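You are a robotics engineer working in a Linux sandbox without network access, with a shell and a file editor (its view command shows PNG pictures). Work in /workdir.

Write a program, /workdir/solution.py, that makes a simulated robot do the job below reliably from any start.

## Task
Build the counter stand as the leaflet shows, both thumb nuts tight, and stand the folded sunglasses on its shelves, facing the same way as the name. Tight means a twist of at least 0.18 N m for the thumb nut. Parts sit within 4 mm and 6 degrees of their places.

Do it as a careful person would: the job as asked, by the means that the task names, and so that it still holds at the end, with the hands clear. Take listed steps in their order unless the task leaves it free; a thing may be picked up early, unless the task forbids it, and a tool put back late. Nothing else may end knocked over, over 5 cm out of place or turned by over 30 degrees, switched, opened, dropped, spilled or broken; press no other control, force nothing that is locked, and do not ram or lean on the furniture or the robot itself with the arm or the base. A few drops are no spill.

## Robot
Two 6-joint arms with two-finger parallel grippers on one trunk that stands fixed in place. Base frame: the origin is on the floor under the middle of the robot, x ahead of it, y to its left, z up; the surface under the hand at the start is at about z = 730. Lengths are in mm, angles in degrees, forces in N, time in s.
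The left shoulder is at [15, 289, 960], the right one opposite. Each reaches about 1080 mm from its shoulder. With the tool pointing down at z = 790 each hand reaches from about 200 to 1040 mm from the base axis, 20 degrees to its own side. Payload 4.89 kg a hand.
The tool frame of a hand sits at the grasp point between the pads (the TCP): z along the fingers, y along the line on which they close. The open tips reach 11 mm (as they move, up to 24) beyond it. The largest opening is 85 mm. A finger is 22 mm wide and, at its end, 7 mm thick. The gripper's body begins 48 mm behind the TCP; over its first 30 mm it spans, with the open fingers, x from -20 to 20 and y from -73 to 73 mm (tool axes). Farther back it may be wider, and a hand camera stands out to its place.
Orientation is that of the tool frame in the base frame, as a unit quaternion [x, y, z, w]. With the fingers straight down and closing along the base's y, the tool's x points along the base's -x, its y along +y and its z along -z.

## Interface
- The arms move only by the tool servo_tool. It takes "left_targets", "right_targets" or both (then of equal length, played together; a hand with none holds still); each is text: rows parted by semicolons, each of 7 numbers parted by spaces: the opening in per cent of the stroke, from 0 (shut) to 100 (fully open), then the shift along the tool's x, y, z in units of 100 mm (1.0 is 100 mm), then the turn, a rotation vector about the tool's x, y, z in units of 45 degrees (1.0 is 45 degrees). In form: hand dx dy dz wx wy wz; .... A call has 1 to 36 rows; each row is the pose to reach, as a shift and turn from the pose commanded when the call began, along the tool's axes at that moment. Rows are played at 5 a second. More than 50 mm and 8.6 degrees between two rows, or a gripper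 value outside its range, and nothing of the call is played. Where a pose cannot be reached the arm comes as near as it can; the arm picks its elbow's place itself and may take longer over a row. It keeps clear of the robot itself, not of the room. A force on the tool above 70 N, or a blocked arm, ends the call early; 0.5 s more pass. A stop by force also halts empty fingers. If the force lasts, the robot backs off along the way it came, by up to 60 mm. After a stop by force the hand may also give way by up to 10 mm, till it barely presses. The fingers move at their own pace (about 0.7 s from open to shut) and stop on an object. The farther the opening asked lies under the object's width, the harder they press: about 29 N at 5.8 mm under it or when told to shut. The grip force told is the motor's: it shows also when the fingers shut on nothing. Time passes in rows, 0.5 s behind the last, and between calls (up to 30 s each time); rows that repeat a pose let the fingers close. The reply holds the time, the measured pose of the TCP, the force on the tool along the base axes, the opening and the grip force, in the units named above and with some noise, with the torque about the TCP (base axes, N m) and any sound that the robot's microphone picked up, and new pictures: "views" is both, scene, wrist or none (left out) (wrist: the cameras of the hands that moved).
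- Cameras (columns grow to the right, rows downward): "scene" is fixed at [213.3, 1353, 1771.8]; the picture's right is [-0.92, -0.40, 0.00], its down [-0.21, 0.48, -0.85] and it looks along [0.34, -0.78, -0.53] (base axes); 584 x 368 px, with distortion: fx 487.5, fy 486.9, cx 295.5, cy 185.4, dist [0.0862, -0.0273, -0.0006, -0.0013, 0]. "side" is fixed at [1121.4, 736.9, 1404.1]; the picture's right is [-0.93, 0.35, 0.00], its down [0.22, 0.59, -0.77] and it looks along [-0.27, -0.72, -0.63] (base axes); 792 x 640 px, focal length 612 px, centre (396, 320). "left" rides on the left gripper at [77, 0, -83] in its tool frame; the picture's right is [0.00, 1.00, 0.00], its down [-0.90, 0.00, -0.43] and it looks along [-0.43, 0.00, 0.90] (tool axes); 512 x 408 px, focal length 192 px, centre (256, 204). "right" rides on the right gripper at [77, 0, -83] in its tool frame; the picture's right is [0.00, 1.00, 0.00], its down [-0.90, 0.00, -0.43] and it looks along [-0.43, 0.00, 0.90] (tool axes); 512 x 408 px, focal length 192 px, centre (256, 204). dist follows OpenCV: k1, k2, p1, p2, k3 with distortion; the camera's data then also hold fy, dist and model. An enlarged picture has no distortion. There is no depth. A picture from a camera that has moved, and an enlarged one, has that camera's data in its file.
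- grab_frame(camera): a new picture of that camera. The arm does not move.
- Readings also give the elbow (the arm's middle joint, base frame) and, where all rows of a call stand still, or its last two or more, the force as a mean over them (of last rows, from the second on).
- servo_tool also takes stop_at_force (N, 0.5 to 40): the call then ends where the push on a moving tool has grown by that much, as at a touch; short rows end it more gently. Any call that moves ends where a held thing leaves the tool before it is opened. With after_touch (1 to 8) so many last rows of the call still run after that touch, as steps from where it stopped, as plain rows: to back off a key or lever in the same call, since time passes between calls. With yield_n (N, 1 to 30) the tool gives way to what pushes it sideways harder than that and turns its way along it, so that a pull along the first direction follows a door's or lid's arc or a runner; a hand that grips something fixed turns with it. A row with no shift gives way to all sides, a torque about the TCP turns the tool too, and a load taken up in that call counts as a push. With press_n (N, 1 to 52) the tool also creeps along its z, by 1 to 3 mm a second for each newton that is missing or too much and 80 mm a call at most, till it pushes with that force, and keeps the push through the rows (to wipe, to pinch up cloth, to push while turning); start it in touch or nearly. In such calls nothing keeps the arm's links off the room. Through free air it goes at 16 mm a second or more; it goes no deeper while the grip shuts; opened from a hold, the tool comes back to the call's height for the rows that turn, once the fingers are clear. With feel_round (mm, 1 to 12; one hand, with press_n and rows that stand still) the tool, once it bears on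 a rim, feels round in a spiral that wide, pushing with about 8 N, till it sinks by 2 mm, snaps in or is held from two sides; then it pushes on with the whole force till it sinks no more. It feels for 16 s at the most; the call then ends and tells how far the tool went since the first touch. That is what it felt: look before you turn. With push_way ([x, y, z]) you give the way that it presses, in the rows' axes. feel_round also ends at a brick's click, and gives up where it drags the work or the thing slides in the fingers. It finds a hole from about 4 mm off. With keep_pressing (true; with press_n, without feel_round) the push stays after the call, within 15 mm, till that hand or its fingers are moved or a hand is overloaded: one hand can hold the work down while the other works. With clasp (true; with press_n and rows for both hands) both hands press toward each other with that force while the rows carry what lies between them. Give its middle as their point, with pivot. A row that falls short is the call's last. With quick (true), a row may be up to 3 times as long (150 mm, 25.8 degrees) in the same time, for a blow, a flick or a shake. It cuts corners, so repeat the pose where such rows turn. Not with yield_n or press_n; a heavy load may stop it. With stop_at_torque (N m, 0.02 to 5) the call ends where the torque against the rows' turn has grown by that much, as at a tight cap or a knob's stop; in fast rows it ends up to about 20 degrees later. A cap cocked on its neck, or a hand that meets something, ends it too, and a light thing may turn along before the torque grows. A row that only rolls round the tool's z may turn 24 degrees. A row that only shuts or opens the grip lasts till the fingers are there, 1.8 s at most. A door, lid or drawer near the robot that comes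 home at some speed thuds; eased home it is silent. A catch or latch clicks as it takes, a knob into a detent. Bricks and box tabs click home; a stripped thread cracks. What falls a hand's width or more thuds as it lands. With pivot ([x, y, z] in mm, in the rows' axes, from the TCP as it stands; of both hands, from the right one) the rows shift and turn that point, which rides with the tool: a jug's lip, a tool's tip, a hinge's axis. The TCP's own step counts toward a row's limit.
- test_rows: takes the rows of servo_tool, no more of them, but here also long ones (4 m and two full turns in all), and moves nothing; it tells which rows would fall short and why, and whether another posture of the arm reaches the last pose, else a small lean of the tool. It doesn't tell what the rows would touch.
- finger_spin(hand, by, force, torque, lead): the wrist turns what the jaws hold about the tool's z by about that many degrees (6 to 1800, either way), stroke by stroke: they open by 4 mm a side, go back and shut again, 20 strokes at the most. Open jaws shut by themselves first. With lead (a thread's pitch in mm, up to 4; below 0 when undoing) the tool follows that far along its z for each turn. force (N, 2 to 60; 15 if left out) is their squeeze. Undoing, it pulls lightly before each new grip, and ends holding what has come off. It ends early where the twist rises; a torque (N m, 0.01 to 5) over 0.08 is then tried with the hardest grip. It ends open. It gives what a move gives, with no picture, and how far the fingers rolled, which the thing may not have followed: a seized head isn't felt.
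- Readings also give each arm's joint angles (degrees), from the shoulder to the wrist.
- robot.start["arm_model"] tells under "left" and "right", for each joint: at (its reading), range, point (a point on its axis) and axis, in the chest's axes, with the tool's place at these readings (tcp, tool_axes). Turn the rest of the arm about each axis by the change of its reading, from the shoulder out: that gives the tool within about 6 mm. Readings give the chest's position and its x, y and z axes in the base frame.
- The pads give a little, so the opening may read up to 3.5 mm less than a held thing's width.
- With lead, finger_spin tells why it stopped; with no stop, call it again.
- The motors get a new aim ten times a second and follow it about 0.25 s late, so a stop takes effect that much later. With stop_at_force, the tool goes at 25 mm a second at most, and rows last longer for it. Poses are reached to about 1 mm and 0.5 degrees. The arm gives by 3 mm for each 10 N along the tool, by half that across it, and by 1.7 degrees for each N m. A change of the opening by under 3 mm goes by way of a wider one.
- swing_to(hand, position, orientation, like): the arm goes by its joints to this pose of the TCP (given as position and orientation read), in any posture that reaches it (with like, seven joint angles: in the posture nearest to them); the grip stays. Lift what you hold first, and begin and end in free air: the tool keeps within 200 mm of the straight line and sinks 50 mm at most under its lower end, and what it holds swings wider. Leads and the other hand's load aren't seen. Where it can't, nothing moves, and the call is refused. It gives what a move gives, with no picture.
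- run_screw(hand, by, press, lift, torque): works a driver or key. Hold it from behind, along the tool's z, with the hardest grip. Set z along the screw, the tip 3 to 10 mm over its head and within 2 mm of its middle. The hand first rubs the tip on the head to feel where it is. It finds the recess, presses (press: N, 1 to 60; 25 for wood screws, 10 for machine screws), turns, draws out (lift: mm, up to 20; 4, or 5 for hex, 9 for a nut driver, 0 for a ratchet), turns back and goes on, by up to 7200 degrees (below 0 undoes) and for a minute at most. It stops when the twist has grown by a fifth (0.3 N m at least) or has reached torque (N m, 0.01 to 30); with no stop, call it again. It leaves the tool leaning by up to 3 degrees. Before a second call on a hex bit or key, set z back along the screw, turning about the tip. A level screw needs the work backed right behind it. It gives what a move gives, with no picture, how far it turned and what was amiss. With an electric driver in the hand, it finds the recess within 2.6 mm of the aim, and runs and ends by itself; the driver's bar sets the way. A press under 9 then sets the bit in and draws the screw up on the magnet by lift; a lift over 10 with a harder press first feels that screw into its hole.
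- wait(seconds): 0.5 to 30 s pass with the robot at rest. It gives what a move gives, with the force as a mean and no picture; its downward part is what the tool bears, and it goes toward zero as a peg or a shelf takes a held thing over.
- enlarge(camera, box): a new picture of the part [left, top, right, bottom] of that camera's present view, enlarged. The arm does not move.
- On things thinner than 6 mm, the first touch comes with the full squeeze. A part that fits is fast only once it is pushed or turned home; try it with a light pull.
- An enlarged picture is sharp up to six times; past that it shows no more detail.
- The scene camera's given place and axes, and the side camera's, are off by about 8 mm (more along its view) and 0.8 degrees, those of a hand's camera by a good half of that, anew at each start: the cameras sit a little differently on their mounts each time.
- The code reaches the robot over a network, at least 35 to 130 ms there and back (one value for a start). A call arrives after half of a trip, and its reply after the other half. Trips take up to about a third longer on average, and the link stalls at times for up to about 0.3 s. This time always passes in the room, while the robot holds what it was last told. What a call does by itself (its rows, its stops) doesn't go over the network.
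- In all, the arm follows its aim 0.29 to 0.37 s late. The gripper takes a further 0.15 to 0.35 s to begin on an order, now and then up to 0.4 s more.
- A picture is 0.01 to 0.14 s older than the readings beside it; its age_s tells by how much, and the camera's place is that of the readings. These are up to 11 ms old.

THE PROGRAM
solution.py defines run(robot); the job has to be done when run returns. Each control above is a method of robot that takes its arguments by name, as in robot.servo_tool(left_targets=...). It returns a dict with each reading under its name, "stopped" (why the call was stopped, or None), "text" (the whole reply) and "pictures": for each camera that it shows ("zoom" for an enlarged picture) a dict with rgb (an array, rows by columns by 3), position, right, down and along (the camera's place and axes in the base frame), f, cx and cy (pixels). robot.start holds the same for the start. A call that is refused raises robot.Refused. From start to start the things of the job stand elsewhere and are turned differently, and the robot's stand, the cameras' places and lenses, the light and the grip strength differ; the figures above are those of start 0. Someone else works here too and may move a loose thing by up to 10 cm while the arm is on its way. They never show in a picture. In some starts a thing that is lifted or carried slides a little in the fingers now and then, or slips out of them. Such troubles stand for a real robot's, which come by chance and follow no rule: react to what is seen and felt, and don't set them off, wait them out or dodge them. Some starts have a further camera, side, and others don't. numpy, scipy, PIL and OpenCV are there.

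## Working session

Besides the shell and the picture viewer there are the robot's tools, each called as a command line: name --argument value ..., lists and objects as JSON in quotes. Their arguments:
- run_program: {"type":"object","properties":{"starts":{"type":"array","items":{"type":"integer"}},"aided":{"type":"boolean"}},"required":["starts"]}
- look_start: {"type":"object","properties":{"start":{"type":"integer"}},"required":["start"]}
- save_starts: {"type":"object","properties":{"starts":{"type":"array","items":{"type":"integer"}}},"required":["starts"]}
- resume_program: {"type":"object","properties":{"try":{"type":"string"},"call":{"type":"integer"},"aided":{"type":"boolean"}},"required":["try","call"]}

Start 0 reads:
t: 0.0
left_position: [549.6, 110.0, 1006.4]
left_orientation: [0.0, 1.0, 0.0, 0.0]
left_force: [-0.2, 0.1, -0.4]
left_torque: [0.0, 0.01, 0.03]
left_gripper_width: 85.1
left_finger_force: 0.0
left_joint angles: [19.0, 12.6, 0.0, 96.2, 108.8, 90.0, 19.0]
left_elbow: [144.7, 384.7, 1373.8]
right_position: [595.4, -424.4, 1031.0]
right_orientation: [0.0, 1.0, 0.0, 0.0]
right_force: [-0.4, 0.8, -0.1]
right_torque: [-0.01, 0.01, -0.01]
right_gripper_width: 85.2
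right_finger_force: 0.0
right_joint angles: [-15.0, 5.7, 0.0, 100.6, 106.3, 90.0, -15.0]
right_elbow: [101.0, -423.5, 1383.1]
chest position: [0.1, 0.1, 959.9]
chest axes: [[1.0, 0.0, 0.0], [0.0, 1.0, 0.0], [0.0, 0.0, 1.0]]
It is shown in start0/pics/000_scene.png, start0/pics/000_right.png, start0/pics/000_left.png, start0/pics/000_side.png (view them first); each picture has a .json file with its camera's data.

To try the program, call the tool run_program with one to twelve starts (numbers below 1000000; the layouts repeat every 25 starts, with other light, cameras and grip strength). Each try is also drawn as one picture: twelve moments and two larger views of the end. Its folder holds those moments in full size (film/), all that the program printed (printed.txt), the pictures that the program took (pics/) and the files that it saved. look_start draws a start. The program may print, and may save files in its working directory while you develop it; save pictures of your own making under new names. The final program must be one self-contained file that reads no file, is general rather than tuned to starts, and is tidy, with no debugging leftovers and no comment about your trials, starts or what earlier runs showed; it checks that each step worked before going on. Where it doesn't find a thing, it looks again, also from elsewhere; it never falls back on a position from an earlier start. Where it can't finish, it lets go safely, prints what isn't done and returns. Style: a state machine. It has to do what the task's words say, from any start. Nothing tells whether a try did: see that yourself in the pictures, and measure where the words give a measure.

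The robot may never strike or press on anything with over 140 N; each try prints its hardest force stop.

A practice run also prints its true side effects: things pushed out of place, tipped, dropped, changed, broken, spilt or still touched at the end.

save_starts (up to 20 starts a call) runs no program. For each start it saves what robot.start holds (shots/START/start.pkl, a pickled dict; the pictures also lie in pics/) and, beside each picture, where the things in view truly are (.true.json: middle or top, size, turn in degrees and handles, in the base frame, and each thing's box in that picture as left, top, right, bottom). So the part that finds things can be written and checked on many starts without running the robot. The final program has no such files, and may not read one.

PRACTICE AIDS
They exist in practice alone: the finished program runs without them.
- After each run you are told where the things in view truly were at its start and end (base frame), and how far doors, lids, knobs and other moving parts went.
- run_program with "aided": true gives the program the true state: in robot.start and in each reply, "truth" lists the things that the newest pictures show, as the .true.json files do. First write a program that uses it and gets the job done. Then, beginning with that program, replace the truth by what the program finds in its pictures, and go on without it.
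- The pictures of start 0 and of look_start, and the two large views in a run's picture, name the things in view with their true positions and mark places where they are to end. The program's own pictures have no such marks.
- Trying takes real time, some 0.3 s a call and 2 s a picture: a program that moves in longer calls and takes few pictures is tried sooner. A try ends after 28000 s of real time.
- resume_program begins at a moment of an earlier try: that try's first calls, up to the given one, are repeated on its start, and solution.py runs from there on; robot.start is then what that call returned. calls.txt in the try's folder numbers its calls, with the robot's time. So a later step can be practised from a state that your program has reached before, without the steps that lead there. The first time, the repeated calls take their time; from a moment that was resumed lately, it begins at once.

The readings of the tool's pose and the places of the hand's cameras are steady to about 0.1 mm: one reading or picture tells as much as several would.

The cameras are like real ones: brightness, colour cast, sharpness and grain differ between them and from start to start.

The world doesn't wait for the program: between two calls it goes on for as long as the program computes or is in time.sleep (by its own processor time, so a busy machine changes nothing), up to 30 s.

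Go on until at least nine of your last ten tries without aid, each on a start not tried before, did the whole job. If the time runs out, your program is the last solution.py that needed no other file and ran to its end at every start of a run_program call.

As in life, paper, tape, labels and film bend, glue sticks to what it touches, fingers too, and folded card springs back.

```bash
cd /workdir; ls -laR . | head -50; for f in start0/pics/*.json; do echo $f; cat $f; echo; done; nproc; free -g; python3 -c "import numpy, scipy, cv2, PIL; print(numpy.__version__, scipy.__version__, cv2.__version__, PIL.__version__)"
```

```text
.:
total 16
drwxr-xr-x  4 agent agent 4096 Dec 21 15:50 .
drwxr-xr-x 22 root  root  4096 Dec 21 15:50 ..
drwxr-xr-x  2 agent agent 4096 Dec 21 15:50 pics
drwxr-xr-x  3 agent agent 4096 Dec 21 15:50 start0

./pics:
total 8
drwxr-xr-x 2 agent agent 4096 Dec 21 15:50 .
drwxr-xr-x 4 agent agent 4096 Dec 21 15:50 ..

./start0:
total 12
drwxr-xr-x 3 agent agent 4096 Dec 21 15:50 .
drwxr-xr-x 4 agent agent 4096 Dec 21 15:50 ..
drwxr-xr-x 2 agent agent 4096 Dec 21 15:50 pics

./start0/pics:
total 1520
drwxr-xr-x 2 agent agent   4096 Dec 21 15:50 .
drwxr-xr-x 3 agent agent   4096 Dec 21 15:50 ..
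-rw-r--r-- 1 agent agent    193 Jan  1  1970 000_left.json
-rw-r--r-- 1 agent agent 271327 Jan  1  1970 000_left.png
-rw-r--r-- 1 agent agent    193 Jan  1  1970 000_right.json
-rw-r--r-- 1 agent agent 267513 Jan  1  1970 000_right.png
-rw-r--r-- 1 agent agent    277 Jan  1  1970 000_scene.json
-rw-r--r-- 1 agent agent 284069 Jan  1  1970 000_scene.png
-rw-r--r-- 1 agent agent    196 Jan  1  1970 000_side.json
-rw-r--r-- 1 agent agent 697987 Jan  1  1970 000_side.png
start0/pics/000_left.json
{"position": [472.7, 110.2, 1089.8], "right": [-0.0011, 1.0, -0.0002], "down": [0.9027, 0.001, 0.4304], "along": [0.4304, 0.0004, -0.9027], "f": 191.8, "cx": 256.0, "cy": 204.0, "age_s": 0.027}
start0/pics/000_right.json
{"position": [518.2, -425.2, 1113.9], "right": [-0.0009, 1.0, 0.0004], "down": [0.9027, 0.0007, 0.4303], "along": [0.4303, 0.0008, -0.9027], "f": 191.8, "cx": 256.0, "cy": 204.0, "age_s": 0.05}
start0/pics/000_scene.json
{"position": [213.3, 1353.0, 1771.8], "right": [-0.9156, -0.4021, 0.0], "down": [-0.2114, 0.4814, -0.8506], "along": [0.342, -0.7788, -0.5258], "f": 487.5, "cx": 295.5, "cy": 185.4, "fy": 486.9, "dist": [0.0862, -0.0273, -0.0006, -0.0013, 0], "model": "radial", "age_s": 0.038}
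start0/pics/000_side.json
{"position": [1121.4, 736.9, 1404.1], "right": [-0.9349, 0.3548, 0.0], "down": [0.2244, 0.5912, -0.7747], "along": [-0.2749, -0.7243, -0.6323], "f": 611.6, "cx": 396.0, "cy": 320.0, "age_s": 0.04}
2
               total        used        free      shared  buff/cache   available
Mem:               3           0           3           0           0           3
Swap:              0           0           0
2.3.5 1.16.1 4.12.0 12.3.0
```

View /workdir/start0/pics/000_scene.png

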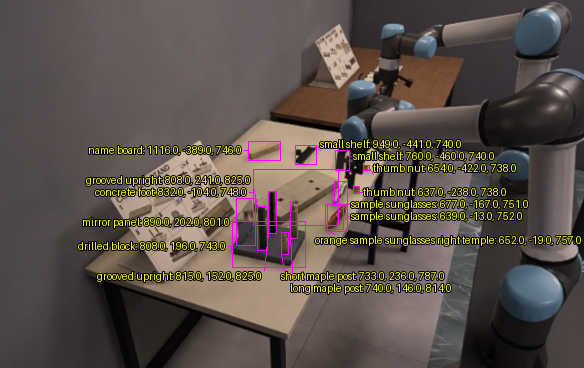

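View /workdir/start0/pics/000_right.png

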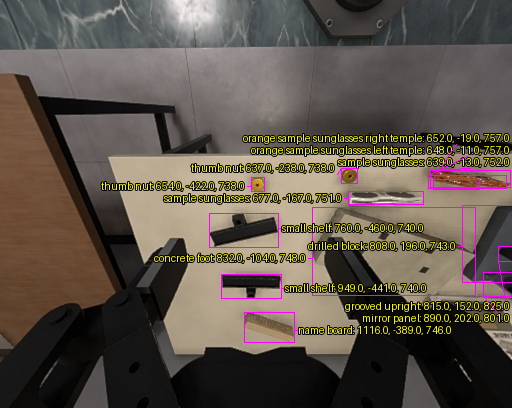

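View /workdir/start0/pics/000_left.png

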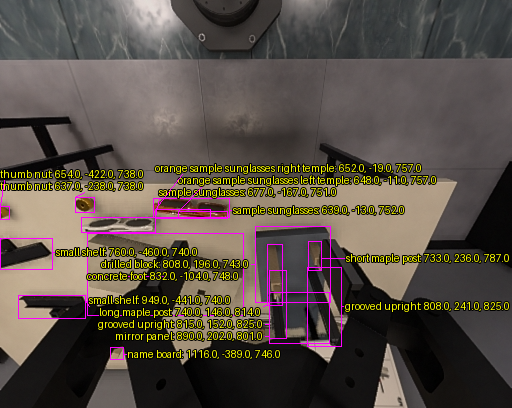

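View /workdir/start0/pics/000_side.png

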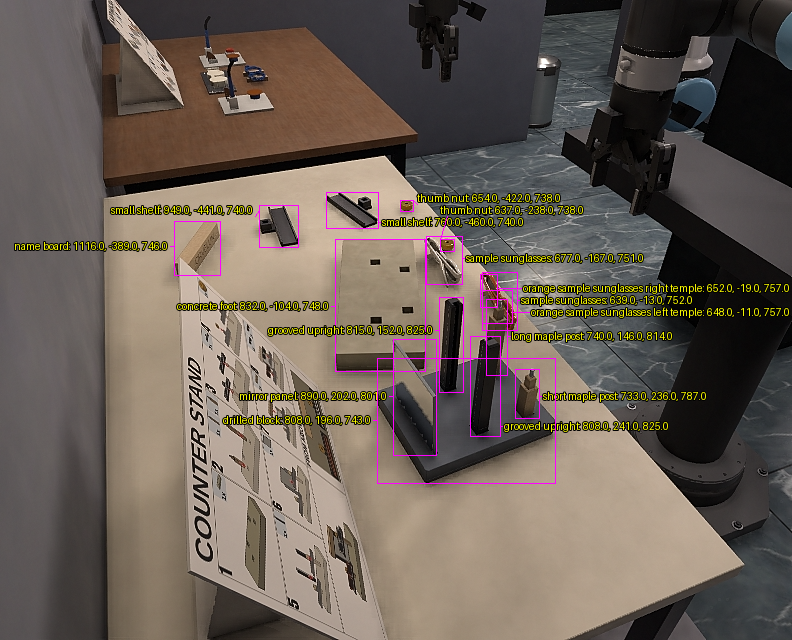

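save_starts --starts '[0,1,2,3,4,5,6,7,8,9,10,11,12,13,14,15,16,17,18,19]'

```text
shots/0: start.pkl, pics/000_scene.true.json, pics/000_right.true.json, pics/000_left.true.json, pics/000_side.true.json
shots/1: start.pkl, pics/000_scene.true.json, pics/000_right.true.json, pics/000_left.true.json, pics/000_side.true.json
shots/2: start.pkl, pics/000_scene.true.json, pics/000_right.true.json, pics/000_left.true.json, pics/000_side.true.json
shots/3: start.pkl, pics/000_scene.true.json, pics/000_right.true.json, pics/000_left.true.json, pics/000_side.true.json
shots/4: start.pkl, pics/000_scene.true.json, pics/000_right.true.json, pics/000_left.true.json, pics/000_side.true.json
shots/5: start.pkl, pics/000_scene.true.json, pics/000_right.true.json, pics/000_left.true.json, pics/000_side.true.json
shots/6: start.pkl, pics/000_scene.true.json, pics/000_right.true.json, pics/000_left.true.json, pics/000_side.true.json
shots/7: start.pkl, pics/000_scene.true.json, pics/000_right.true.json, pics/000_left.true.json, pics/000_side.true.json
shots/8: start.pkl, pics/000_scene.true.json, pics/000_right.true.json, pics/000_left.true.json, pics/000_side.true.json
shots/9: start.pkl, pics/000_scene.true.json, pics/000_right.true.json, pics/000_left.true.json, pics/000_side.true.json
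shots/10: start.pkl, pics/000_scene.true.json, pics/000_right.true.json, pics/000_left.true.json, pics/000_side.true.json
shots/11: start.pkl, pics/000_scene.true.json, pics/000_right.true.json, pics/000_left.true.json, pics/000_side.true.json
shots/12: start.pkl, pics/000_scene.true.json, pics/000_right.true.json, pics/000_left.true.json, pics/000_side.true.json
shots/13: start.pkl, pics/000_scene.true.json, pics/000_right.true.json, pics/000_left.true.json, pics/000_side.true.json
shots/14: start.pkl, pics/000_scene.true.json, pics/000_right.true.json, pics/000_left.true.json, pics/000_side.true.json
shots/15: start.pkl, pics/000_scene.true.json, pics/000_right.true.json, pics/000_left.true.json, pics/000_side.true.json
shots/16: start.pkl, pics/000_scene.true.json, pics/000_right.true.json, pics/000_left.true.json, pics/000_side.true.json
shots/17: start.pkl, pics/000_scene.true.json, pics/000_right.true.json, pics/000_left.true.json, pics/000_side.true.json
shots/18: start.pkl, pics/000_scene.true.json, pics/000_right.true.json, pics/000_left.true.json, pics/000_side.true.json
shots/19: start.pkl, pics/000_scene.true.json, pics/000_right.true.json, pics/000_left.true.json, pics/000_side.true.json
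```

save_starts --starts '[20,21,22,23,24]'

```text
shots/20: start.pkl, pics/000_scene.true.json, pics/000_right.true.json, pics/000_left.true.json, pics/000_side.true.json
shots/21: start.pkl, pics/000_scene.true.json, pics/000_right.true.json, pics/000_left.true.json, pics/000_side.true.json
shots/22: start.pkl, pics/000_scene.true.json, pics/000_right.true.json, pics/000_left.true.json, pics/000_side.true.json
shots/23: start.pkl, pics/000_scene.true.json, pics/000_right.true.json, pics/000_left.true.json, pics/000_side.true.json
shots/24: start.pkl, pics/000_scene.true.json, pics/000_right.true.json, pics/000_left.true.json, pics/000_side.true.json
```

```bash
cd /workdir; ls shots/0 shots/0/pics; cat shots/0/pics/000_side.true.json; python3 -c "
import pickle
s=pickle.load(open('shots/0/start.pkl','rb'))
for k,v in s.items():
    if k=='pictures':
        for c,p in v.items(): print(c,{a:(b.shape if hasattr(b,'shape') else b) for a,b in p.items()})
    else: print(k,repr(v))
"
```

```text
shots/0:
pics
start.pkl

shots/0/pics:
000_left.json
000_left.png
000_left.true.json
000_right.json
000_right.png
000_right.true.json
000_scene.json
000_scene.png
000_scene.true.json
000_side.json
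000_side.png
000_side.true.json
{"time_s": 0.0, "things": [{"name": "concrete foot", "centre": [832.0, -104.0, 748.0], "size": [340.0, 140.0, 36.0], "yaw": 71.0, "tilt": 0, "foot_top_z": [730.0, 766.0], "box": [335, 239, 425, 371]}, {"name": "short maple post", "centre": [733.0, 236.0, 787.0], "size": [18.0, 18.0, 101.0], "yaw": -86.0, "tilt": 0, "foot_top_z": [736.0, 837.0], "box": [515, 369, 539, 418]}, {"name": "small shelf", "centre": [760.0, -460.0, 740.0], "size": [158.0, 66.0, 20.0], "yaw": 105.0, "tilt": 0, "foot_top_z": [730.0, 750.0], "box": [326, 192, 378, 228]}, {"name": "sample sunglasses", "centre": [639.0, -13.0, 752.0], "size": [143.0, 6.0, 44.0], "yaw": -98.0, "tilt": 0, "foot_top_z": [730.0, 774.0], "box": [482, 272, 517, 330]}, {"name": "long maple post", "centre": [740.0, 146.0, 814.0], "size": [18.0, 18.0, 156.0], "yaw": -86.0, "tilt": 0, "foot_top_z": [736.0, 892.0], "box": [486, 299, 507, 375]}, {"name": "small shelf", "centre": [949.0, -441.0, 740.0], "size": [158.0, 66.0, 20.0], "yaw": -92.0, "tilt": 0, "foot_top_z": [730.0, 750.0], "box": [259, 205, 298, 247]}, {"name": "sample sunglasses", "centre": [677.0, -167.0, 751.0], "size": [143.0, 6.0, 43.0], "yaw": -90.0, "tilt": 0, "foot_top_z": [730.0, 773.0], "box": [426, 236, 462, 284]}, {"name": "grooved upright", "centre": [808.0, 241.0, 825.0], "size": [18.0, 18.0, 178.0], "yaw": -86.0, "tilt": 0, "foot_top_z": [736.0, 914.0], "box": [470, 336, 500, 436]}, {"name": "grooved upright", "centre": [815.0, 152.0, 825.0], "size": [18.0, 18.0, 178.0], "yaw": 94.0, "tilt": 0, "foot_top_z": [736.0, 914.0], "box": [439, 297, 463, 392]}, {"name": "mirror panel", "centre": [890.0, 202.0, 801.0], "size": [117.0, 4.0, 130.0], "yaw": -86.0, "tilt": 3, "foot_top_z": [736.0, 866.0], "box": [393, 339, 436, 455]},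 {"name": "name board", "centre": [1116.0, -389.0, 746.0], "size": [160.0, 28.0, 32.0], "yaw": -117.0, "tilt": 0, "foot_top_z": [730.0, 762.0], "box": [174, 221, 220, 275]}, {"name": "thumb nut", "centre": [637.0, -238.0, 738.0], "size": [28.0, 28.0, 16.0], "yaw": -61.0, "tilt": 0, "foot_top_z": [730.0, 746.0], "box": [440, 239, 454, 251]}, {"name": "thumb nut", "centre": [654.0, -422.0, 738.0], "size": [28.0, 28.0, 16.0], "yaw": -154.0, "tilt": 0, "foot_top_z": [730.0, 746.0], "box": [400, 200, 413, 211]}, {"name": "orange sample sunglasses left temple", "centre": [648.0, -11.0, 757.0], "handles": [[648.0, -5.0, 763.0]], "moves": "turns", "axis": [0.0, 0.0, -1.0], "pivot": [655.0, 54.0, 763.0], "now": 88.0, "shut_open": [88.0, 0.0], "box": [482, 290, 512, 323]}, {"name": "orange sample sunglasses right temple", "centre": [652.0, -19.0, 757.0], "handles": [[651.0, -24.0, 763.0]], "moves": "turns", "axis": [0.0, 0.0, 1.0], "pivot": [640.0, -83.0, 763.0], "now": 87.6, "shut_open": [88.0, 0.0], "box": [480, 274, 497, 307]}, {"name": "drilled block", "centre": [808.0, 196.0, 743.0], "size": [160.0, 204.0, 26.0], "yaw": -86.0, "tilt": 0, "foot_top_z": [730.0, 756.0], "box": [377, 358, 555, 483]}]}stopped None
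text 't: 0.0\nleft_position: [549.6, 110.0, 1006.4]\nleft_orientation: [0.0, 1.0, 0.0, 0.0]\nleft_force: [-0.2, 0.1, -0.4]\nleft_torque: [0.0, 0.01, 0.03]\nleft_gripper_width: 85.1\nleft_finger_force: 0.0\nleft_joint angles: [19.0, 12.6, 0.0, 96.2, 108.8, 90.0, 19.0]\nleft_elbow: [144.7, 384.7, 1373.8]\nright_position: [595.4, -424.4, 1031.0]\nright_orientation: [0.0, 1.0, 0.0, 0.0]\nright_force: [-0.4, 0.8, -0.1]\nright_torque: [-0.01, 0.01, -0.01]\nright_gripper_width: 85.2\nright_finger_force: 0.0\nright_joint angles: [-15.0, 5.7, 0.0, 100.6, 106.3, 90.0, -15.0]\nright_elbow: [101.0, -423.5, 1383.1]\nchest position: [0.1, 0.1, 959.9]\nchest axes: [[1.0, 0.0, 0.0], [0.0, 1.0, 0.0], [0.0, 0.0, 1.0]]'
t 0.0
left_position [549.6, 110.0, 1006.4]
left_orientation [0.0, 1.0, 0.0, 0.0]
left_force [-0.2, 0.1, -0.4]
left_torque [0.0, 0.01, 0.03]
left_gripper_width 85.1
left_finger_force 0.0
left_joint angles [19.0, 12.6, 0.0, 96.2, 108.8, 90.0, 19.0]
left_elbow [144.7, 384.7, 1373.8]
right_position [595.4, -424.4, 1031.0]
right_orientation [0.0, 1.0, 0.0, 0.0]
right_force [-0.4, 0.8, -0.1]
right_torque [-0.01, 0.01, -0.01]
right_gripper_width 85.2
right_finger_force 0.0
right_joint angles [-15.0, 5.7, 0.0, 100.6, 106.3, 90.0, -15.0]
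right_elbow [101.0, -423.5, 1383.1]
chest position [0.1, 0.1, 959.9]
chest axes [[1.0, 0.0, 0.0], [0.0, 1.0, 0.0], [0.0, 0.0, 1.0]]
scene {'position': (3,), 'right': (3,), 'down': (3,), 'along': (3,), 'f': 487.5, 'cx': 295.5, 'cy': 185.4, 'fy': 486.9, 'dist': (5,), 'model': 'radial', 'age_s': 0.038, 'rgb': (368, 584, 3)}
right {'position': (3,), 'right': (3,), 'down': (3,), 'along': (3,), 'f': 191.8, 'cx': 256.0, 'cy': 204.0, 'age_s': 0.05, 'rgb': (408, 512, 3)}
left {'position': (3,), 'right': (3,), 'down': (3,), 'along': (3,), 'f': 191.8, 'cx': 256.0, 'cy': 204.0, 'age_s': 0.027, 'rgb': (408, 512, 3)}
side {'position': (3,), 'right': (3,), 'down': (3,), 'along': (3,), 'f': 611.6, 'cx': 396.0, 'cy': 320.0, 'age_s': 0.04, 'rgb': (640, 792, 3)}
arm_model {'left': {'at': [18.96, 12.6, 0.0, 96.21, 108.82, 89.99, 18.98], 'range': [[-170.0, 170.0], [-95.0, 112.0], [0.0, 0.0], [2.0, 164.0], [-66.0, 273.0], [-170.0, 170.0], [-175.0, 175.0]], 'point': [[60.0, 420.0, 0.0], [15.2, 289.5, 0.0], [15.2, 289.5, 0.0], [145.4, 383.3, 414.8], [496.3, 262.7, 288.4], [455.1, 142.6, 288.4], [549.7, 110.0, 188.5]], 'axis': [[0.0, 0.0, -1.0], [0.325, 0.9457, 0.0], [0.0, 0.0, 0.0], [0.325, 0.9457, 0.0], [-0.325, -0.9457, 0.0], [0.9457, -0.325, 0.0004], [-0.0003, 0.0004, 1.0]], 'slides': [False, False, False, False, False, False, False], 'tcp': [549.7, 110.0, 46.4], 'tool_axes': [[-1.0, -0.0002, -0.0003], [-0.0002, 1.0, -0.0004], [0.0003, -0.0004, -1.0]]}, 'right': {'at': [-14.96, 5.68, 0.0, 100.57, 106.25, 90.0, -14.96], 'range': [[-170.0, 170.0], [-95.0, 112.0], [0.0, 0.0], [2.0, 164.0], [-66.0, 273.0], [-170.0, 170.0], [-175.0, 175.0]], 'point': [[60.0, -420.0, 0.0], [95.6, -286.7, 0.0], [95.6, -286.7, 0.0], [102.5, -424.1, 422.9], [466.1, -521.3, 313.2], [498.8, -398.6, 313.2], [595.4, -424.4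, 213.2]], 'axis': [[0.0, 0.0, 1.0], [0.2581, 0.9661, 0.0], [0.0, 0.0, 0.0], [0.2581, 0.9661, 0.0], [-0.2581, -0.9661, 0.0], [-0.9661, 0.2581, 0.0001], [0.0, 0.0001, -1.0]], 'slides': [False, False, False, False, False, False, False], 'tcp': [595.4, -424.4, 71.1], 'tool_axes': [[-1.0, 0.0, 0.0], [0.0, 1.0, 0.0001], [0.0, 0.0001, -1.0]]}}
```

```bash
cd /workdir; cat > summ.py <<'E'
import json,glob,pickle,os
for s in range(25):
    T={}
    st=pickle.load(open(f'shots/{s}/start.pkl','rb'))
    th=[]
    for f in glob.glob(f'shots/{s}/pics/*.true.json'):
        for t in json.load(open(f))['things']:
            key=(t['name'],tuple(t.get('centre',[])))
            if key not in T: T[key]=t
    print('== start',s,'L',st['left_position'],'R',st['right_position'],'chest',st['chest position'], list(st['pictures']), 'shoulder', st['arm_model']['left']['point'][0])
    for k in sorted(T):
        t=T[k]
        if 'temple' in t['name']: print('     ',t['name'],t['centre'],t['pivot'],t['now']); continue
        print('  ',t['name'],t.get('centre'),t.get('size'),t.get('yaw'),t.get('tilt'),t.get('foot_top_z'))
E
python3 summ.py > summ.txt; head -150 summ.txt
```

```text
== start 0 L [549.6, 110.0, 1006.4] R [595.4, -424.4, 1031.0] chest [0.1, 0.1, 959.9] ['scene', 'right', 'left', 'side'] shoulder [60.0, 420.0, 0.0]
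   concrete foot [832.0, -104.0, 748.0] [340.0, 140.0, 36.0] 71.0 0 [730.0, 766.0]
   drilled block [808.0, 196.0, 743.0] [160.0, 204.0, 26.0] -86.0 0 [730.0, 756.0]
   grooved upright [808.0, 241.0, 825.0] [18.0, 18.0, 178.0] -86.0 0 [736.0, 914.0]
   grooved upright [815.0, 152.0, 825.0] [18.0, 18.0, 178.0] 94.0 0 [736.0, 914.0]
   long maple post [740.0, 146.0, 814.0] [18.0, 18.0, 156.0] -86.0 0 [736.0, 892.0]
   mirror panel [890.0, 202.0, 801.0] [117.0, 4.0, 130.0] -86.0 3 [736.0, 866.0]
   name board [1116.0, -389.0, 746.0] [160.0, 28.0, 32.0] -117.0 0 [730.0, 762.0]
      orange sample sunglasses left temple [648.0, -11.0, 757.0] [655.0, 54.0, 763.0] 88.0
      orange sample sunglasses right temple [652.0, -19.0, 757.0] [640.0, -83.0, 763.0] 87.6
   sample sunglasses [639.0, -13.0, 752.0] [143.0, 6.0, 44.0] -98.0 0 [730.0, 774.0]
   sample sunglasses [677.0, -167.0, 751.0] [143.0, 6.0, 43.0] -90.0 0 [730.0, 773.0]
   short maple post [733.0, 236.0, 787.0] [18.0, 18.0, 101.0] -86.0 0 [736.0, 837.0]
   small shelf [760.0, -460.0, 740.0] [158.0, 66.0, 20.0] 105.0 0 [730.0, 750.0]
   small shelf [949.0, -441.0, 740.0] [158.0, 66.0, 20.0] -92.0 0 [730.0, 750.0]
   thumb nut [637.0, -238.0, 738.0] [28.0, 28.0, 16.0] -61.0 0 [730.0, 746.0]
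   thumb nut [654.0, -422.0, 738.0] [28.0, 28.0, 16.0] -154.0 0 [730.0, 746.0]
== start 1 L [596.2, 306.4, 996.5] R [607.4, -237.1, 1041.4] chest [-0.1, -0.1, 960.0] ['scene', 'right', 'left', 'side'] shoulder [60.0, 420.0, 0.0]
   concrete foot [877.0, -65.0, 748.0] [340.0, 140.0, 36.0] 96.0 0 [730.0, 766.0]
   grooved upright [870.0, 383.0, 825.0] [18.0, 18.0, 178.0] -79.0 0 [736.0, 914.0]
   grooved upright [886.0, 295.0, 825.0] [18.0, 18.0, 178.0] 101.0 0 [736.0, 914.0]
   long maple post [813.0, 281.0, 814.0] [18.0, 18.0, 156.0] -79.0 0 [736.0, 892.0]
   mirror panel [955.0, 353.0, 801.0] [117.0, 4.0, 130.0] -79.0 3 [736.0, 866.0]
   name board [1092.0, -254.0, 746.0] [160.0, 28.0, 32.0] -130.0 0 [730.0, 762.0]
      orange sample sunglasses left temple [652.0, 42.0, 757.0] [645.0, 107.0, 763.0] 88.0
   sample sunglasses [643.0, 37.0, 752.0] [143.0, 6.0, 44.0] -86.0 0 [730.0, 774.0]
   sample sunglasses [686.0, -95.0, 751.0] [143.0, 6.0, 43.0] -87.0 0 [730.0, 773.0]
   short maple post [796.0, 369.0, 787.0] [18.0, 18.0, 101.0] -79.0 0 [736.0, 837.0]
   small shelf [752.0, -398.0, 740.0] [158.0, 66.0, 20.0] -131.0 0 [730.0, 750.0]
   small shelf [946.0, -379.0, 740.0] [158.0, 66.0, 20.0] 67.0 0 [730.0, 750.0]
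   thumb nut [703.0, -214.0, 738.0] [28.0, 28.0, 16.0] -103.0 0 [730.0, 746.0]
   thumb nut [750.0, 61.0, 738.0] [28.0, 28.0, 16.0] -53.0 0 [730.0, 746.0]
      white sample sunglasses left temple [694.0, -91.0, 756.0] [689.0, -26.0, 762.0] 88.0
      white sample sunglasses right temple [700.0, -99.0, 756.0] [700.0, -164.0, 762.0] 87.6
== start 2 L [576.2, 200.3, 1057.4] R [604.2, -424.3, 992.2] chest [-0.0, -0.2, 960.0] ['scene', 'right', 'left', 'side'] shoulder [60.0, 420.0, 0.0]
   concrete foot [830.0, -75.0, 748.0] [340.0, 140.0, 36.0] 107.0 0 [730.0, 766.0]
   drilled block [761.0, 243.0, 743.0] [160.0, 204.0, 26.0] -66.0 0 [730.0, 756.0]
   grooved upright [746.0, 286.0, 825.0] [18.0, 18.0, 178.0] -66.0 0 [736.0, 914.0]
   grooved upright [782.0, 203.0, 825.0] [18.0, 18.0, 178.0] 114.0 0 [736.0, 914.0]
   long maple post [713.0, 173.0, 814.0] [18.0, 18.0, 156.0] -66.0 0 [736.0, 892.0]
   mirror panel [836.0, 276.0, 801.0] [117.0, 4.0, 130.0] -66.0 3 [736.0, 866.0]
   name board [1067.0, -334.0, 746.0] [160.0, 28.0, 32.0] -157.0 0 [730.0, 762.0]
   sample sunglasses [631.0, -69.0, 752.0] [143.0, 6.0, 44.0] -88.0 0 [730.0, 774.0]
   sample sunglasses [669.0, -244.0, 751.0] [143.0, 6.0, 43.0] -84.0 0 [730.0, 773.0]
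   short maple post [677.0, 256.0, 787.0] [18.0, 18.0, 101.0] -66.0 0 [736.0, 837.0]
   small shelf [757.0, -516.0, 740.0] [158.0, 66.0, 20.0] -43.0 0 [730.0, 750.0]
   small shelf [897.0, -380.0, 740.0] [158.0, 66.0, 20.0] -89.0 0 [730.0, 750.0]
   thumb nut [729.0, -334.0, 738.0] [28.0, 28.0, 16.0] 173.0 0 [730.0, 746.0]
   thumb nut [816.0, -345.0, 738.0] [28.0, 28.0, 16.0] 69.0 0 [730.0, 746.0]
      white sample sunglasses left temple [678.0, -239.0, 756.0] [669.0, -175.0, 762.0] 88.0
      white sample sunglasses right temple [684.0, -247.0, 756.0] [688.0, -312.0, 762.0] 87.6
== start 3 L [566.6, 214.5, 1005.9] R [514.2, -326.1, 1085.0] chest [0.0, 0.0, 960.0] ['scene', 'right', 'left', 'side'] shoulder [60.0, 420.0, 0.0]
   concrete foot [852.0, -107.0, 748.0] [340.0, 140.0, 36.0] -90.0 0 [730.0, 766.0]
   grooved upright [845.0, 193.0, 825.0] [18.0, 18.0, 178.0] 85.0 0 [736.0, 914.0]
   grooved upright [853.0, 283.0, 825.0] [18.0, 18.0, 178.0] -95.0 0 [736.0, 914.0]
   long maple post [770.0, 200.0, 814.0] [18.0, 18.0, 156.0] -95.0 0 [736.0, 892.0]
   mirror panel [927.0, 231.0, 801.0] [117.0, 4.0, 130.0] -95.0 3 [736.0, 866.0]
   name board [1049.0, -285.0, 746.0] [160.0, 28.0, 32.0] 4.0 0 [730.0, 762.0]
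      orange sample sunglasses left temple [713.0, -24.0, 757.0] [727.0, 40.0, 763.0] 88.0
      orange sample sunglasses right temple [716.0, -33.0, 757.0] [697.0, -95.0, 763.0] 87.6
   sample sunglasses [665.0, -204.0, 751.0] [143.0, 6.0, 43.0] -121.0 0 [730.0, 773.0]
   sample sunglasses [703.0, -25.0, 752.0] [143.0, 6.0, 44.0] -104.0 0 [730.0, 774.0]
   short maple post [779.0, 290.0, 787.0] [18.0, 18.0, 101.0] -95.0 0 [736.0, 837.0]
   small shelf [761.0, -425.0, 740.0] [158.0, 66.0, 20.0] -175.0 0 [730.0, 750.0]
   small shelf [1024.0, -129.0, 740.0] [158.0, 66.0, 20.0] 39.0 0 [730.0, 750.0]
   thumb nut [745.0, -242.0, 738.0] [28.0, 28.0, 16.0] 127.0 0 [730.0, 746.0]
   thumb nut [841.0, -333.0, 738.0] [28.0, 28.0, 16.0] -108.0 0 [730.0, 746.0]
      white sample sunglasses right temple [675.0, -214.0, 756.0] [639.0, -269.0, 762.0] 87.6
== start 4 L [554.0, 86.2, 1076.5] R [539.2, -305.1, 1028.9] chest [-0.0, 0.1, 960.1] ['scene', 'right', 'left', 'side'] shoulder [60.0, 420.0, 0.0]
   concrete foot [882.0, -177.0, 748.0] [340.0, 140.0, 36.0] -2.0 0 [730.0, 766.0]
   grooved upright [829.0, 151.0, 825.0] [18.0, 18.0, 178.0] 82.0 0 [736.0, 914.0]
   grooved upright [841.0, 241.0, 825.0] [18.0, 18.0, 178.0] -98.0 0 [736.0, 914.0]
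   long maple post [754.0, 162.0, 814.0] [18.0, 18.0, 156.0] -98.0 0 [736.0, 892.0]
   mirror panel [913.0, 185.0, 801.0] [117.0, 4.0, 130.0] -98.0 3 [736.0, 866.0]
   name board [1100.0, -356.0, 746.0] [160.0, 28.0, 32.0] 126.0 0 [730.0, 762.0]
      orange sample sunglasses right temple [646.0, -115.0, 757.0] [645.0, -180.0, 763.0] 87.6
   sample sunglasses [631.0, -112.0, 752.0] [143.0, 6.0, 44.0] -88.0 0 [730.0, 774.0]
   sample sunglasses [683.0, -198.0, 751.0] [143.0, 6.0, 43.0] -89.0 0 [730.0, 773.0]
   short maple post [767.0, 251.0, 787.0] [18.0, 18.0, 101.0] -98.0 0 [736.0, 837.0]
   small shelf [783.0, -370.0, 740.0] [158.0, 66.0, 20.0] -82.0 0 [730.0, 750.0]
   small shelf [944.0, -425.0, 740.0] [158.0, 66.0, 20.0] -109.0 0 [730.0, 750.0]
   thumb nut [663.0, -327.0, 738.0] [28.0, 28.0, 16.0] -103.0 0 [730.0, 746.0]
   thumb nut [707.0, -498.0, 738.0] [28.0, 28.0, 16.0] -26.0 0 [730.0, 746.0]
      white sample sunglasses left temple [692.0, -194.0, 756.0] [688.0, -129.0, 762.0] 88.0
      white sample sunglasses right temple [698.0, -202.0, 756.0] [697.0, -267.0, 762.0] 87.6
== start 5 L [567.3, 196.8, 995.6] R [512.1, -312.2, 1060.4] chest [-0.1, 0.1, 960.0] ['scene', 'right', 'left', 'side'] shoulder [60.0, 420.0, 0.0]
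   concrete foot [851.0, -104.0, 748.0] [340.0, 140.0, 36.0] -91.0 0 [730.0, 766.0]
   grooved upright [830.0, 232.0, 825.0] [18.0, 18.0, 178.0] -88.0 0 [736.0, 914.0]
   grooved upright [834.0, 142.0, 825.0] [18.0, 18.0, 178.0] 92.0 0 [736.0, 914.0]
   long maple post [759.0, 138.0, 814.0] [18.0, 18.0, 156.0] -88.0 0 [736.0, 892.0]
   mirror panel [910.0, 190.0, 801.0] [117.0, 4.0, 130.0] -88.0 3 [736.0, 866.0]
   name board [1041.0, -467.0, 746.0] [160.0, 28.0, 32.0] -68.0 0 [730.0, 762.0]
      orange sample sunglasses left temple [644.0, -64.0, 757.0] [627.0, -1.0, 763.0] 88.0
   sample sunglasses [637.0, -70.0, 752.0] [143.0, 6.0, 44.0] -77.0 0 [730.0, 774.0]
   sample sunglasses [660.0, -223.0, 751.0] [143.0, 6.0, 43.0] -114.0 0 [730.0, 773.0]
   short maple post [755.0, 228.0, 787.0] [18.0, 18.0, 101.0] -88.0 0 [736.0, 837.0]
   small shelf [775.0, -359.0, 740.0] [158.0, 66.0, 20.0] -8.0 0 [730.0, 750.0]
   small shelf [1060.0, -248.0, 740.0] [158.0, 66.0, 20.0] -176.0 0 [730.0, 750.0]
   thumb nut [651.0, -468.0, 738.0] [28.0, 28.0, 16.0] 11.0 0 [730.0, 746.0]
   thumb nut [746.0, -159.0, 738.0] [28.0, 28.0, 16.0] 174.0 0 [730.0, 746.0]
      white sample sunglasses left temple [670.0, -223.0, 756.0] [694.0, -163.0, 762.0] 88.0
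      white sample sunglasses right temple [671.0, -233.0, 756.0] [642.0, -291.0, 762.0] 87.6
== start 6 L [617.1, 132.8, 1001.0] R [607.7, -325.1, 1057.9] chest [0.1, 0.1, 960.0] ['scene', 'right', 'left', 'side'] shoulder [60.0, 420.0, 0.0]
   concrete foot [882.0, -125.0, 748.0] [340.0, 140.0, 36.0] -100.0 0 [730.0, 766.0]
   drilled block [747.0, 228.0, 743.0] [160.0, 204.0, 26.0] -93.0 0 [730.0, 756.0]
   grooved upright [748.0, 183.0, 825.0] [18.0, 18.0, 178.0] 87.0 0 [736.0, 914.0]
   grooved upright [752.0, 273.0, 825.0] [18.0, 18.0, 178.0] -93.0 0 [736.0, 914.0]
   long maple post [673.0, 186.0, 814.0] [18.0, 18.0, 156.0] -93.0 0 [736.0, 892.0]
   mirror panel [828.0, 224.0, 801.0] [117.0, 4.0, 130.0] -93.0 3 [736.0, 866.0]
   name board [1038.0, -437.0, 746.0] [160.0, 28.0, 32.0] -9.0 0 [730.0, 762.0]
      orange sample sunglasses left temple [730.0, 50.0, 757.0] [696.0, 106.0, 763.0] 88.0
      orange sample sunglasses right temple [738.0, 46.0, 757.0] [767.0, -12.0, 763.0] 87.6
   sample sunglasses [724.0, 43.0, 752.0] [143.0, 6.0, 44.0] -61.0 0 [730.0, 774.0]
   sample sunglasses [731.0, -262.0, 751.0] [143.0, 6.0, 43.0] -97.0 0 [730.0, 773.0]
   short maple post [677.0, 276.0, 787.0] [18.0, 18.0, 101.0] -93.0 0 [736.0, 837.0]
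   small shelf [774.0, -444.0, 740.0] [158.0, 66.0, 20.0] -76.0 0 [730.0, 750.0]
   small shelf [897.0, -429.0, 740.0] [158.0, 66.0, 20.0] -94.0 0 [730.0, 750.0]
   thumb nut [642.0, -173.0, 738.0] [28.0, 28.0, 16.0] 157.0 0 [730.0, 746.0]
   thumb nut [733.0, -147.0, 738.0] [28.0, 28.0, 16.0] -175.0 0 [730.0, 746.0]
== start 7 L [571.4, 268.9, 1058.5] R [646.9, -346.4, 1018.8] chest [0.1, -0.1, 960.0] ['scene', 'right', 'left', 'side'] shoulder [60.0, 420.0, 0.0]
   concrete foot [839.0, -2.0, 748.0] [340.0, 140.0, 36.0] -94.0 0 [730.0, 766.0]
   grooved upright [880.0, 362.0, 825.0] [18.0, 18.0, 178.0] -76.0 0 [736.0, 914.0]
   grooved upright [901.0, 275.0, 825.0] [18.0, 18.0, 178.0] 104.0 0 [736.0, 914.0]
   long maple post [828.0, 257.0, 814.0] [18.0, 18.0, 156.0] -76.0 0 [736.0, 892.0]
   mirror panel [966.0, 337.0, 801.0] [117.0, 4.0, 130.0] -76.0 3 [736.0, 866.0]
   name board [1065.0, -163.0, 746.0] [160.0, 28.0, 32.0] 73.0 0 [730.0, 762.0]
      orange sample sunglasses left temple [713.0, 116.0, 757.0] [732.0, 178.0, 763.0] 88.0
   sample sunglasses [663.0, -91.0, 751.0] [143.0, 6.0, 43.0] -70.0 0 [730.0, 773.0]
   sample sunglasses [703.0, 115.0, 752.0] [143.0, 6.0, 44.0] -110.0 0 [730.0, 774.0]
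   short maple post [807.0, 344.0, 787.0] [18.0, 18.0, 101.0] -76.0 0 [736.0, 837.0]
   small shelf [739.0, -355.0, 740.0] [158.0, 66.0, 20.0] 112.0 0 [730.0, 750.0]
   small shelf [932.0, -380.0, 740.0] [158.0, 66.0, 20.0] -76.0 0 [730.0, 750.0]
   thumb nut [740.0, -482.0, 738.0] [28.0, 28.0, 16.0] -160.0 0 [730.0, 746.0]
   thumb nut [793.0, -212.0, 738.0] [28.0, 28.0, 16.0] -115.0 0 [730.0, 746.0]
      white sample sunglasses left temple [670.0, -85.0, 756.0] [646.0, -24.0, 762.0] 88.0
      white sample sunglasses right temple [678.0, -90.0, 756.0] [697.0, -152.0, 762.0] 87.6
== start 8 L [595.5, 214.7, 1063.6] R [602.1, -348.2, 992.2] chest [-0.2, -0.1, 960.0] ['scene', 'right', 'left', 'side'] shoulder [60.0, 420.0, 0.0]
   concrete foot [848.0, -50.0, 748.0] [340.0, 140.0, 36.0] -90.0 0 [730.0, 766.0]
   grooved upright [805.0, 183.0, 825.0] [18.0, 18.0, 178.0] 85.0 0 [736.0, 914.0]
   grooved upright [812.0, 273.0, 825.0] [18.0, 18.0, 178.0] -95.0 0 [736.0, 914.0]
   long maple post [730.0, 189.0, 814.0] [18.0, 18.0, 156.0] -95.0 0 [736.0, 892.0]
   mirror panel [887.0, 221.0, 801.0] [117.0, 4.0, 130.0] -95.0 3 [736.0, 866.0]
   name board [1031.0, -134.0, 746.0] [160.0, 28.0, 32.0] 23.0 0 [730.0, 762.0]
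      orange sample sunglasses left temple [714.0, 29.0, 757.0] [699.0, 92.0, 763.0] 88.0
   sample sunglasses [649.0, -166.0, 751.0] [143.0, 6.0, 43.0] -110.0 0 [730.0, 773.0]
   sample sunglasses [706.0, 23.0, 752.0] [143.0, 6.0, 44.0] -79.0 0 [730.0, 774.0]
   short maple post [738.0, 279.0, 787.0] [18.0, 18.0, 101.0] -95.0 0 [736.0, 837.0]
   small shelf [778.0, -412.0, 740.0] [158.0, 66.0, 20.0] 69.0 0 [730.0, 750.0]
   small shelf [944.0, -342.0, 740.0] [158.0, 66.0, 20.0] 66.0 0 [730.0, 750.0]
   thumb nut [731.0, -259.0, 738.0] [28.0, 28.0, 16.0] 134.0 0 [730.0, 746.0]
```

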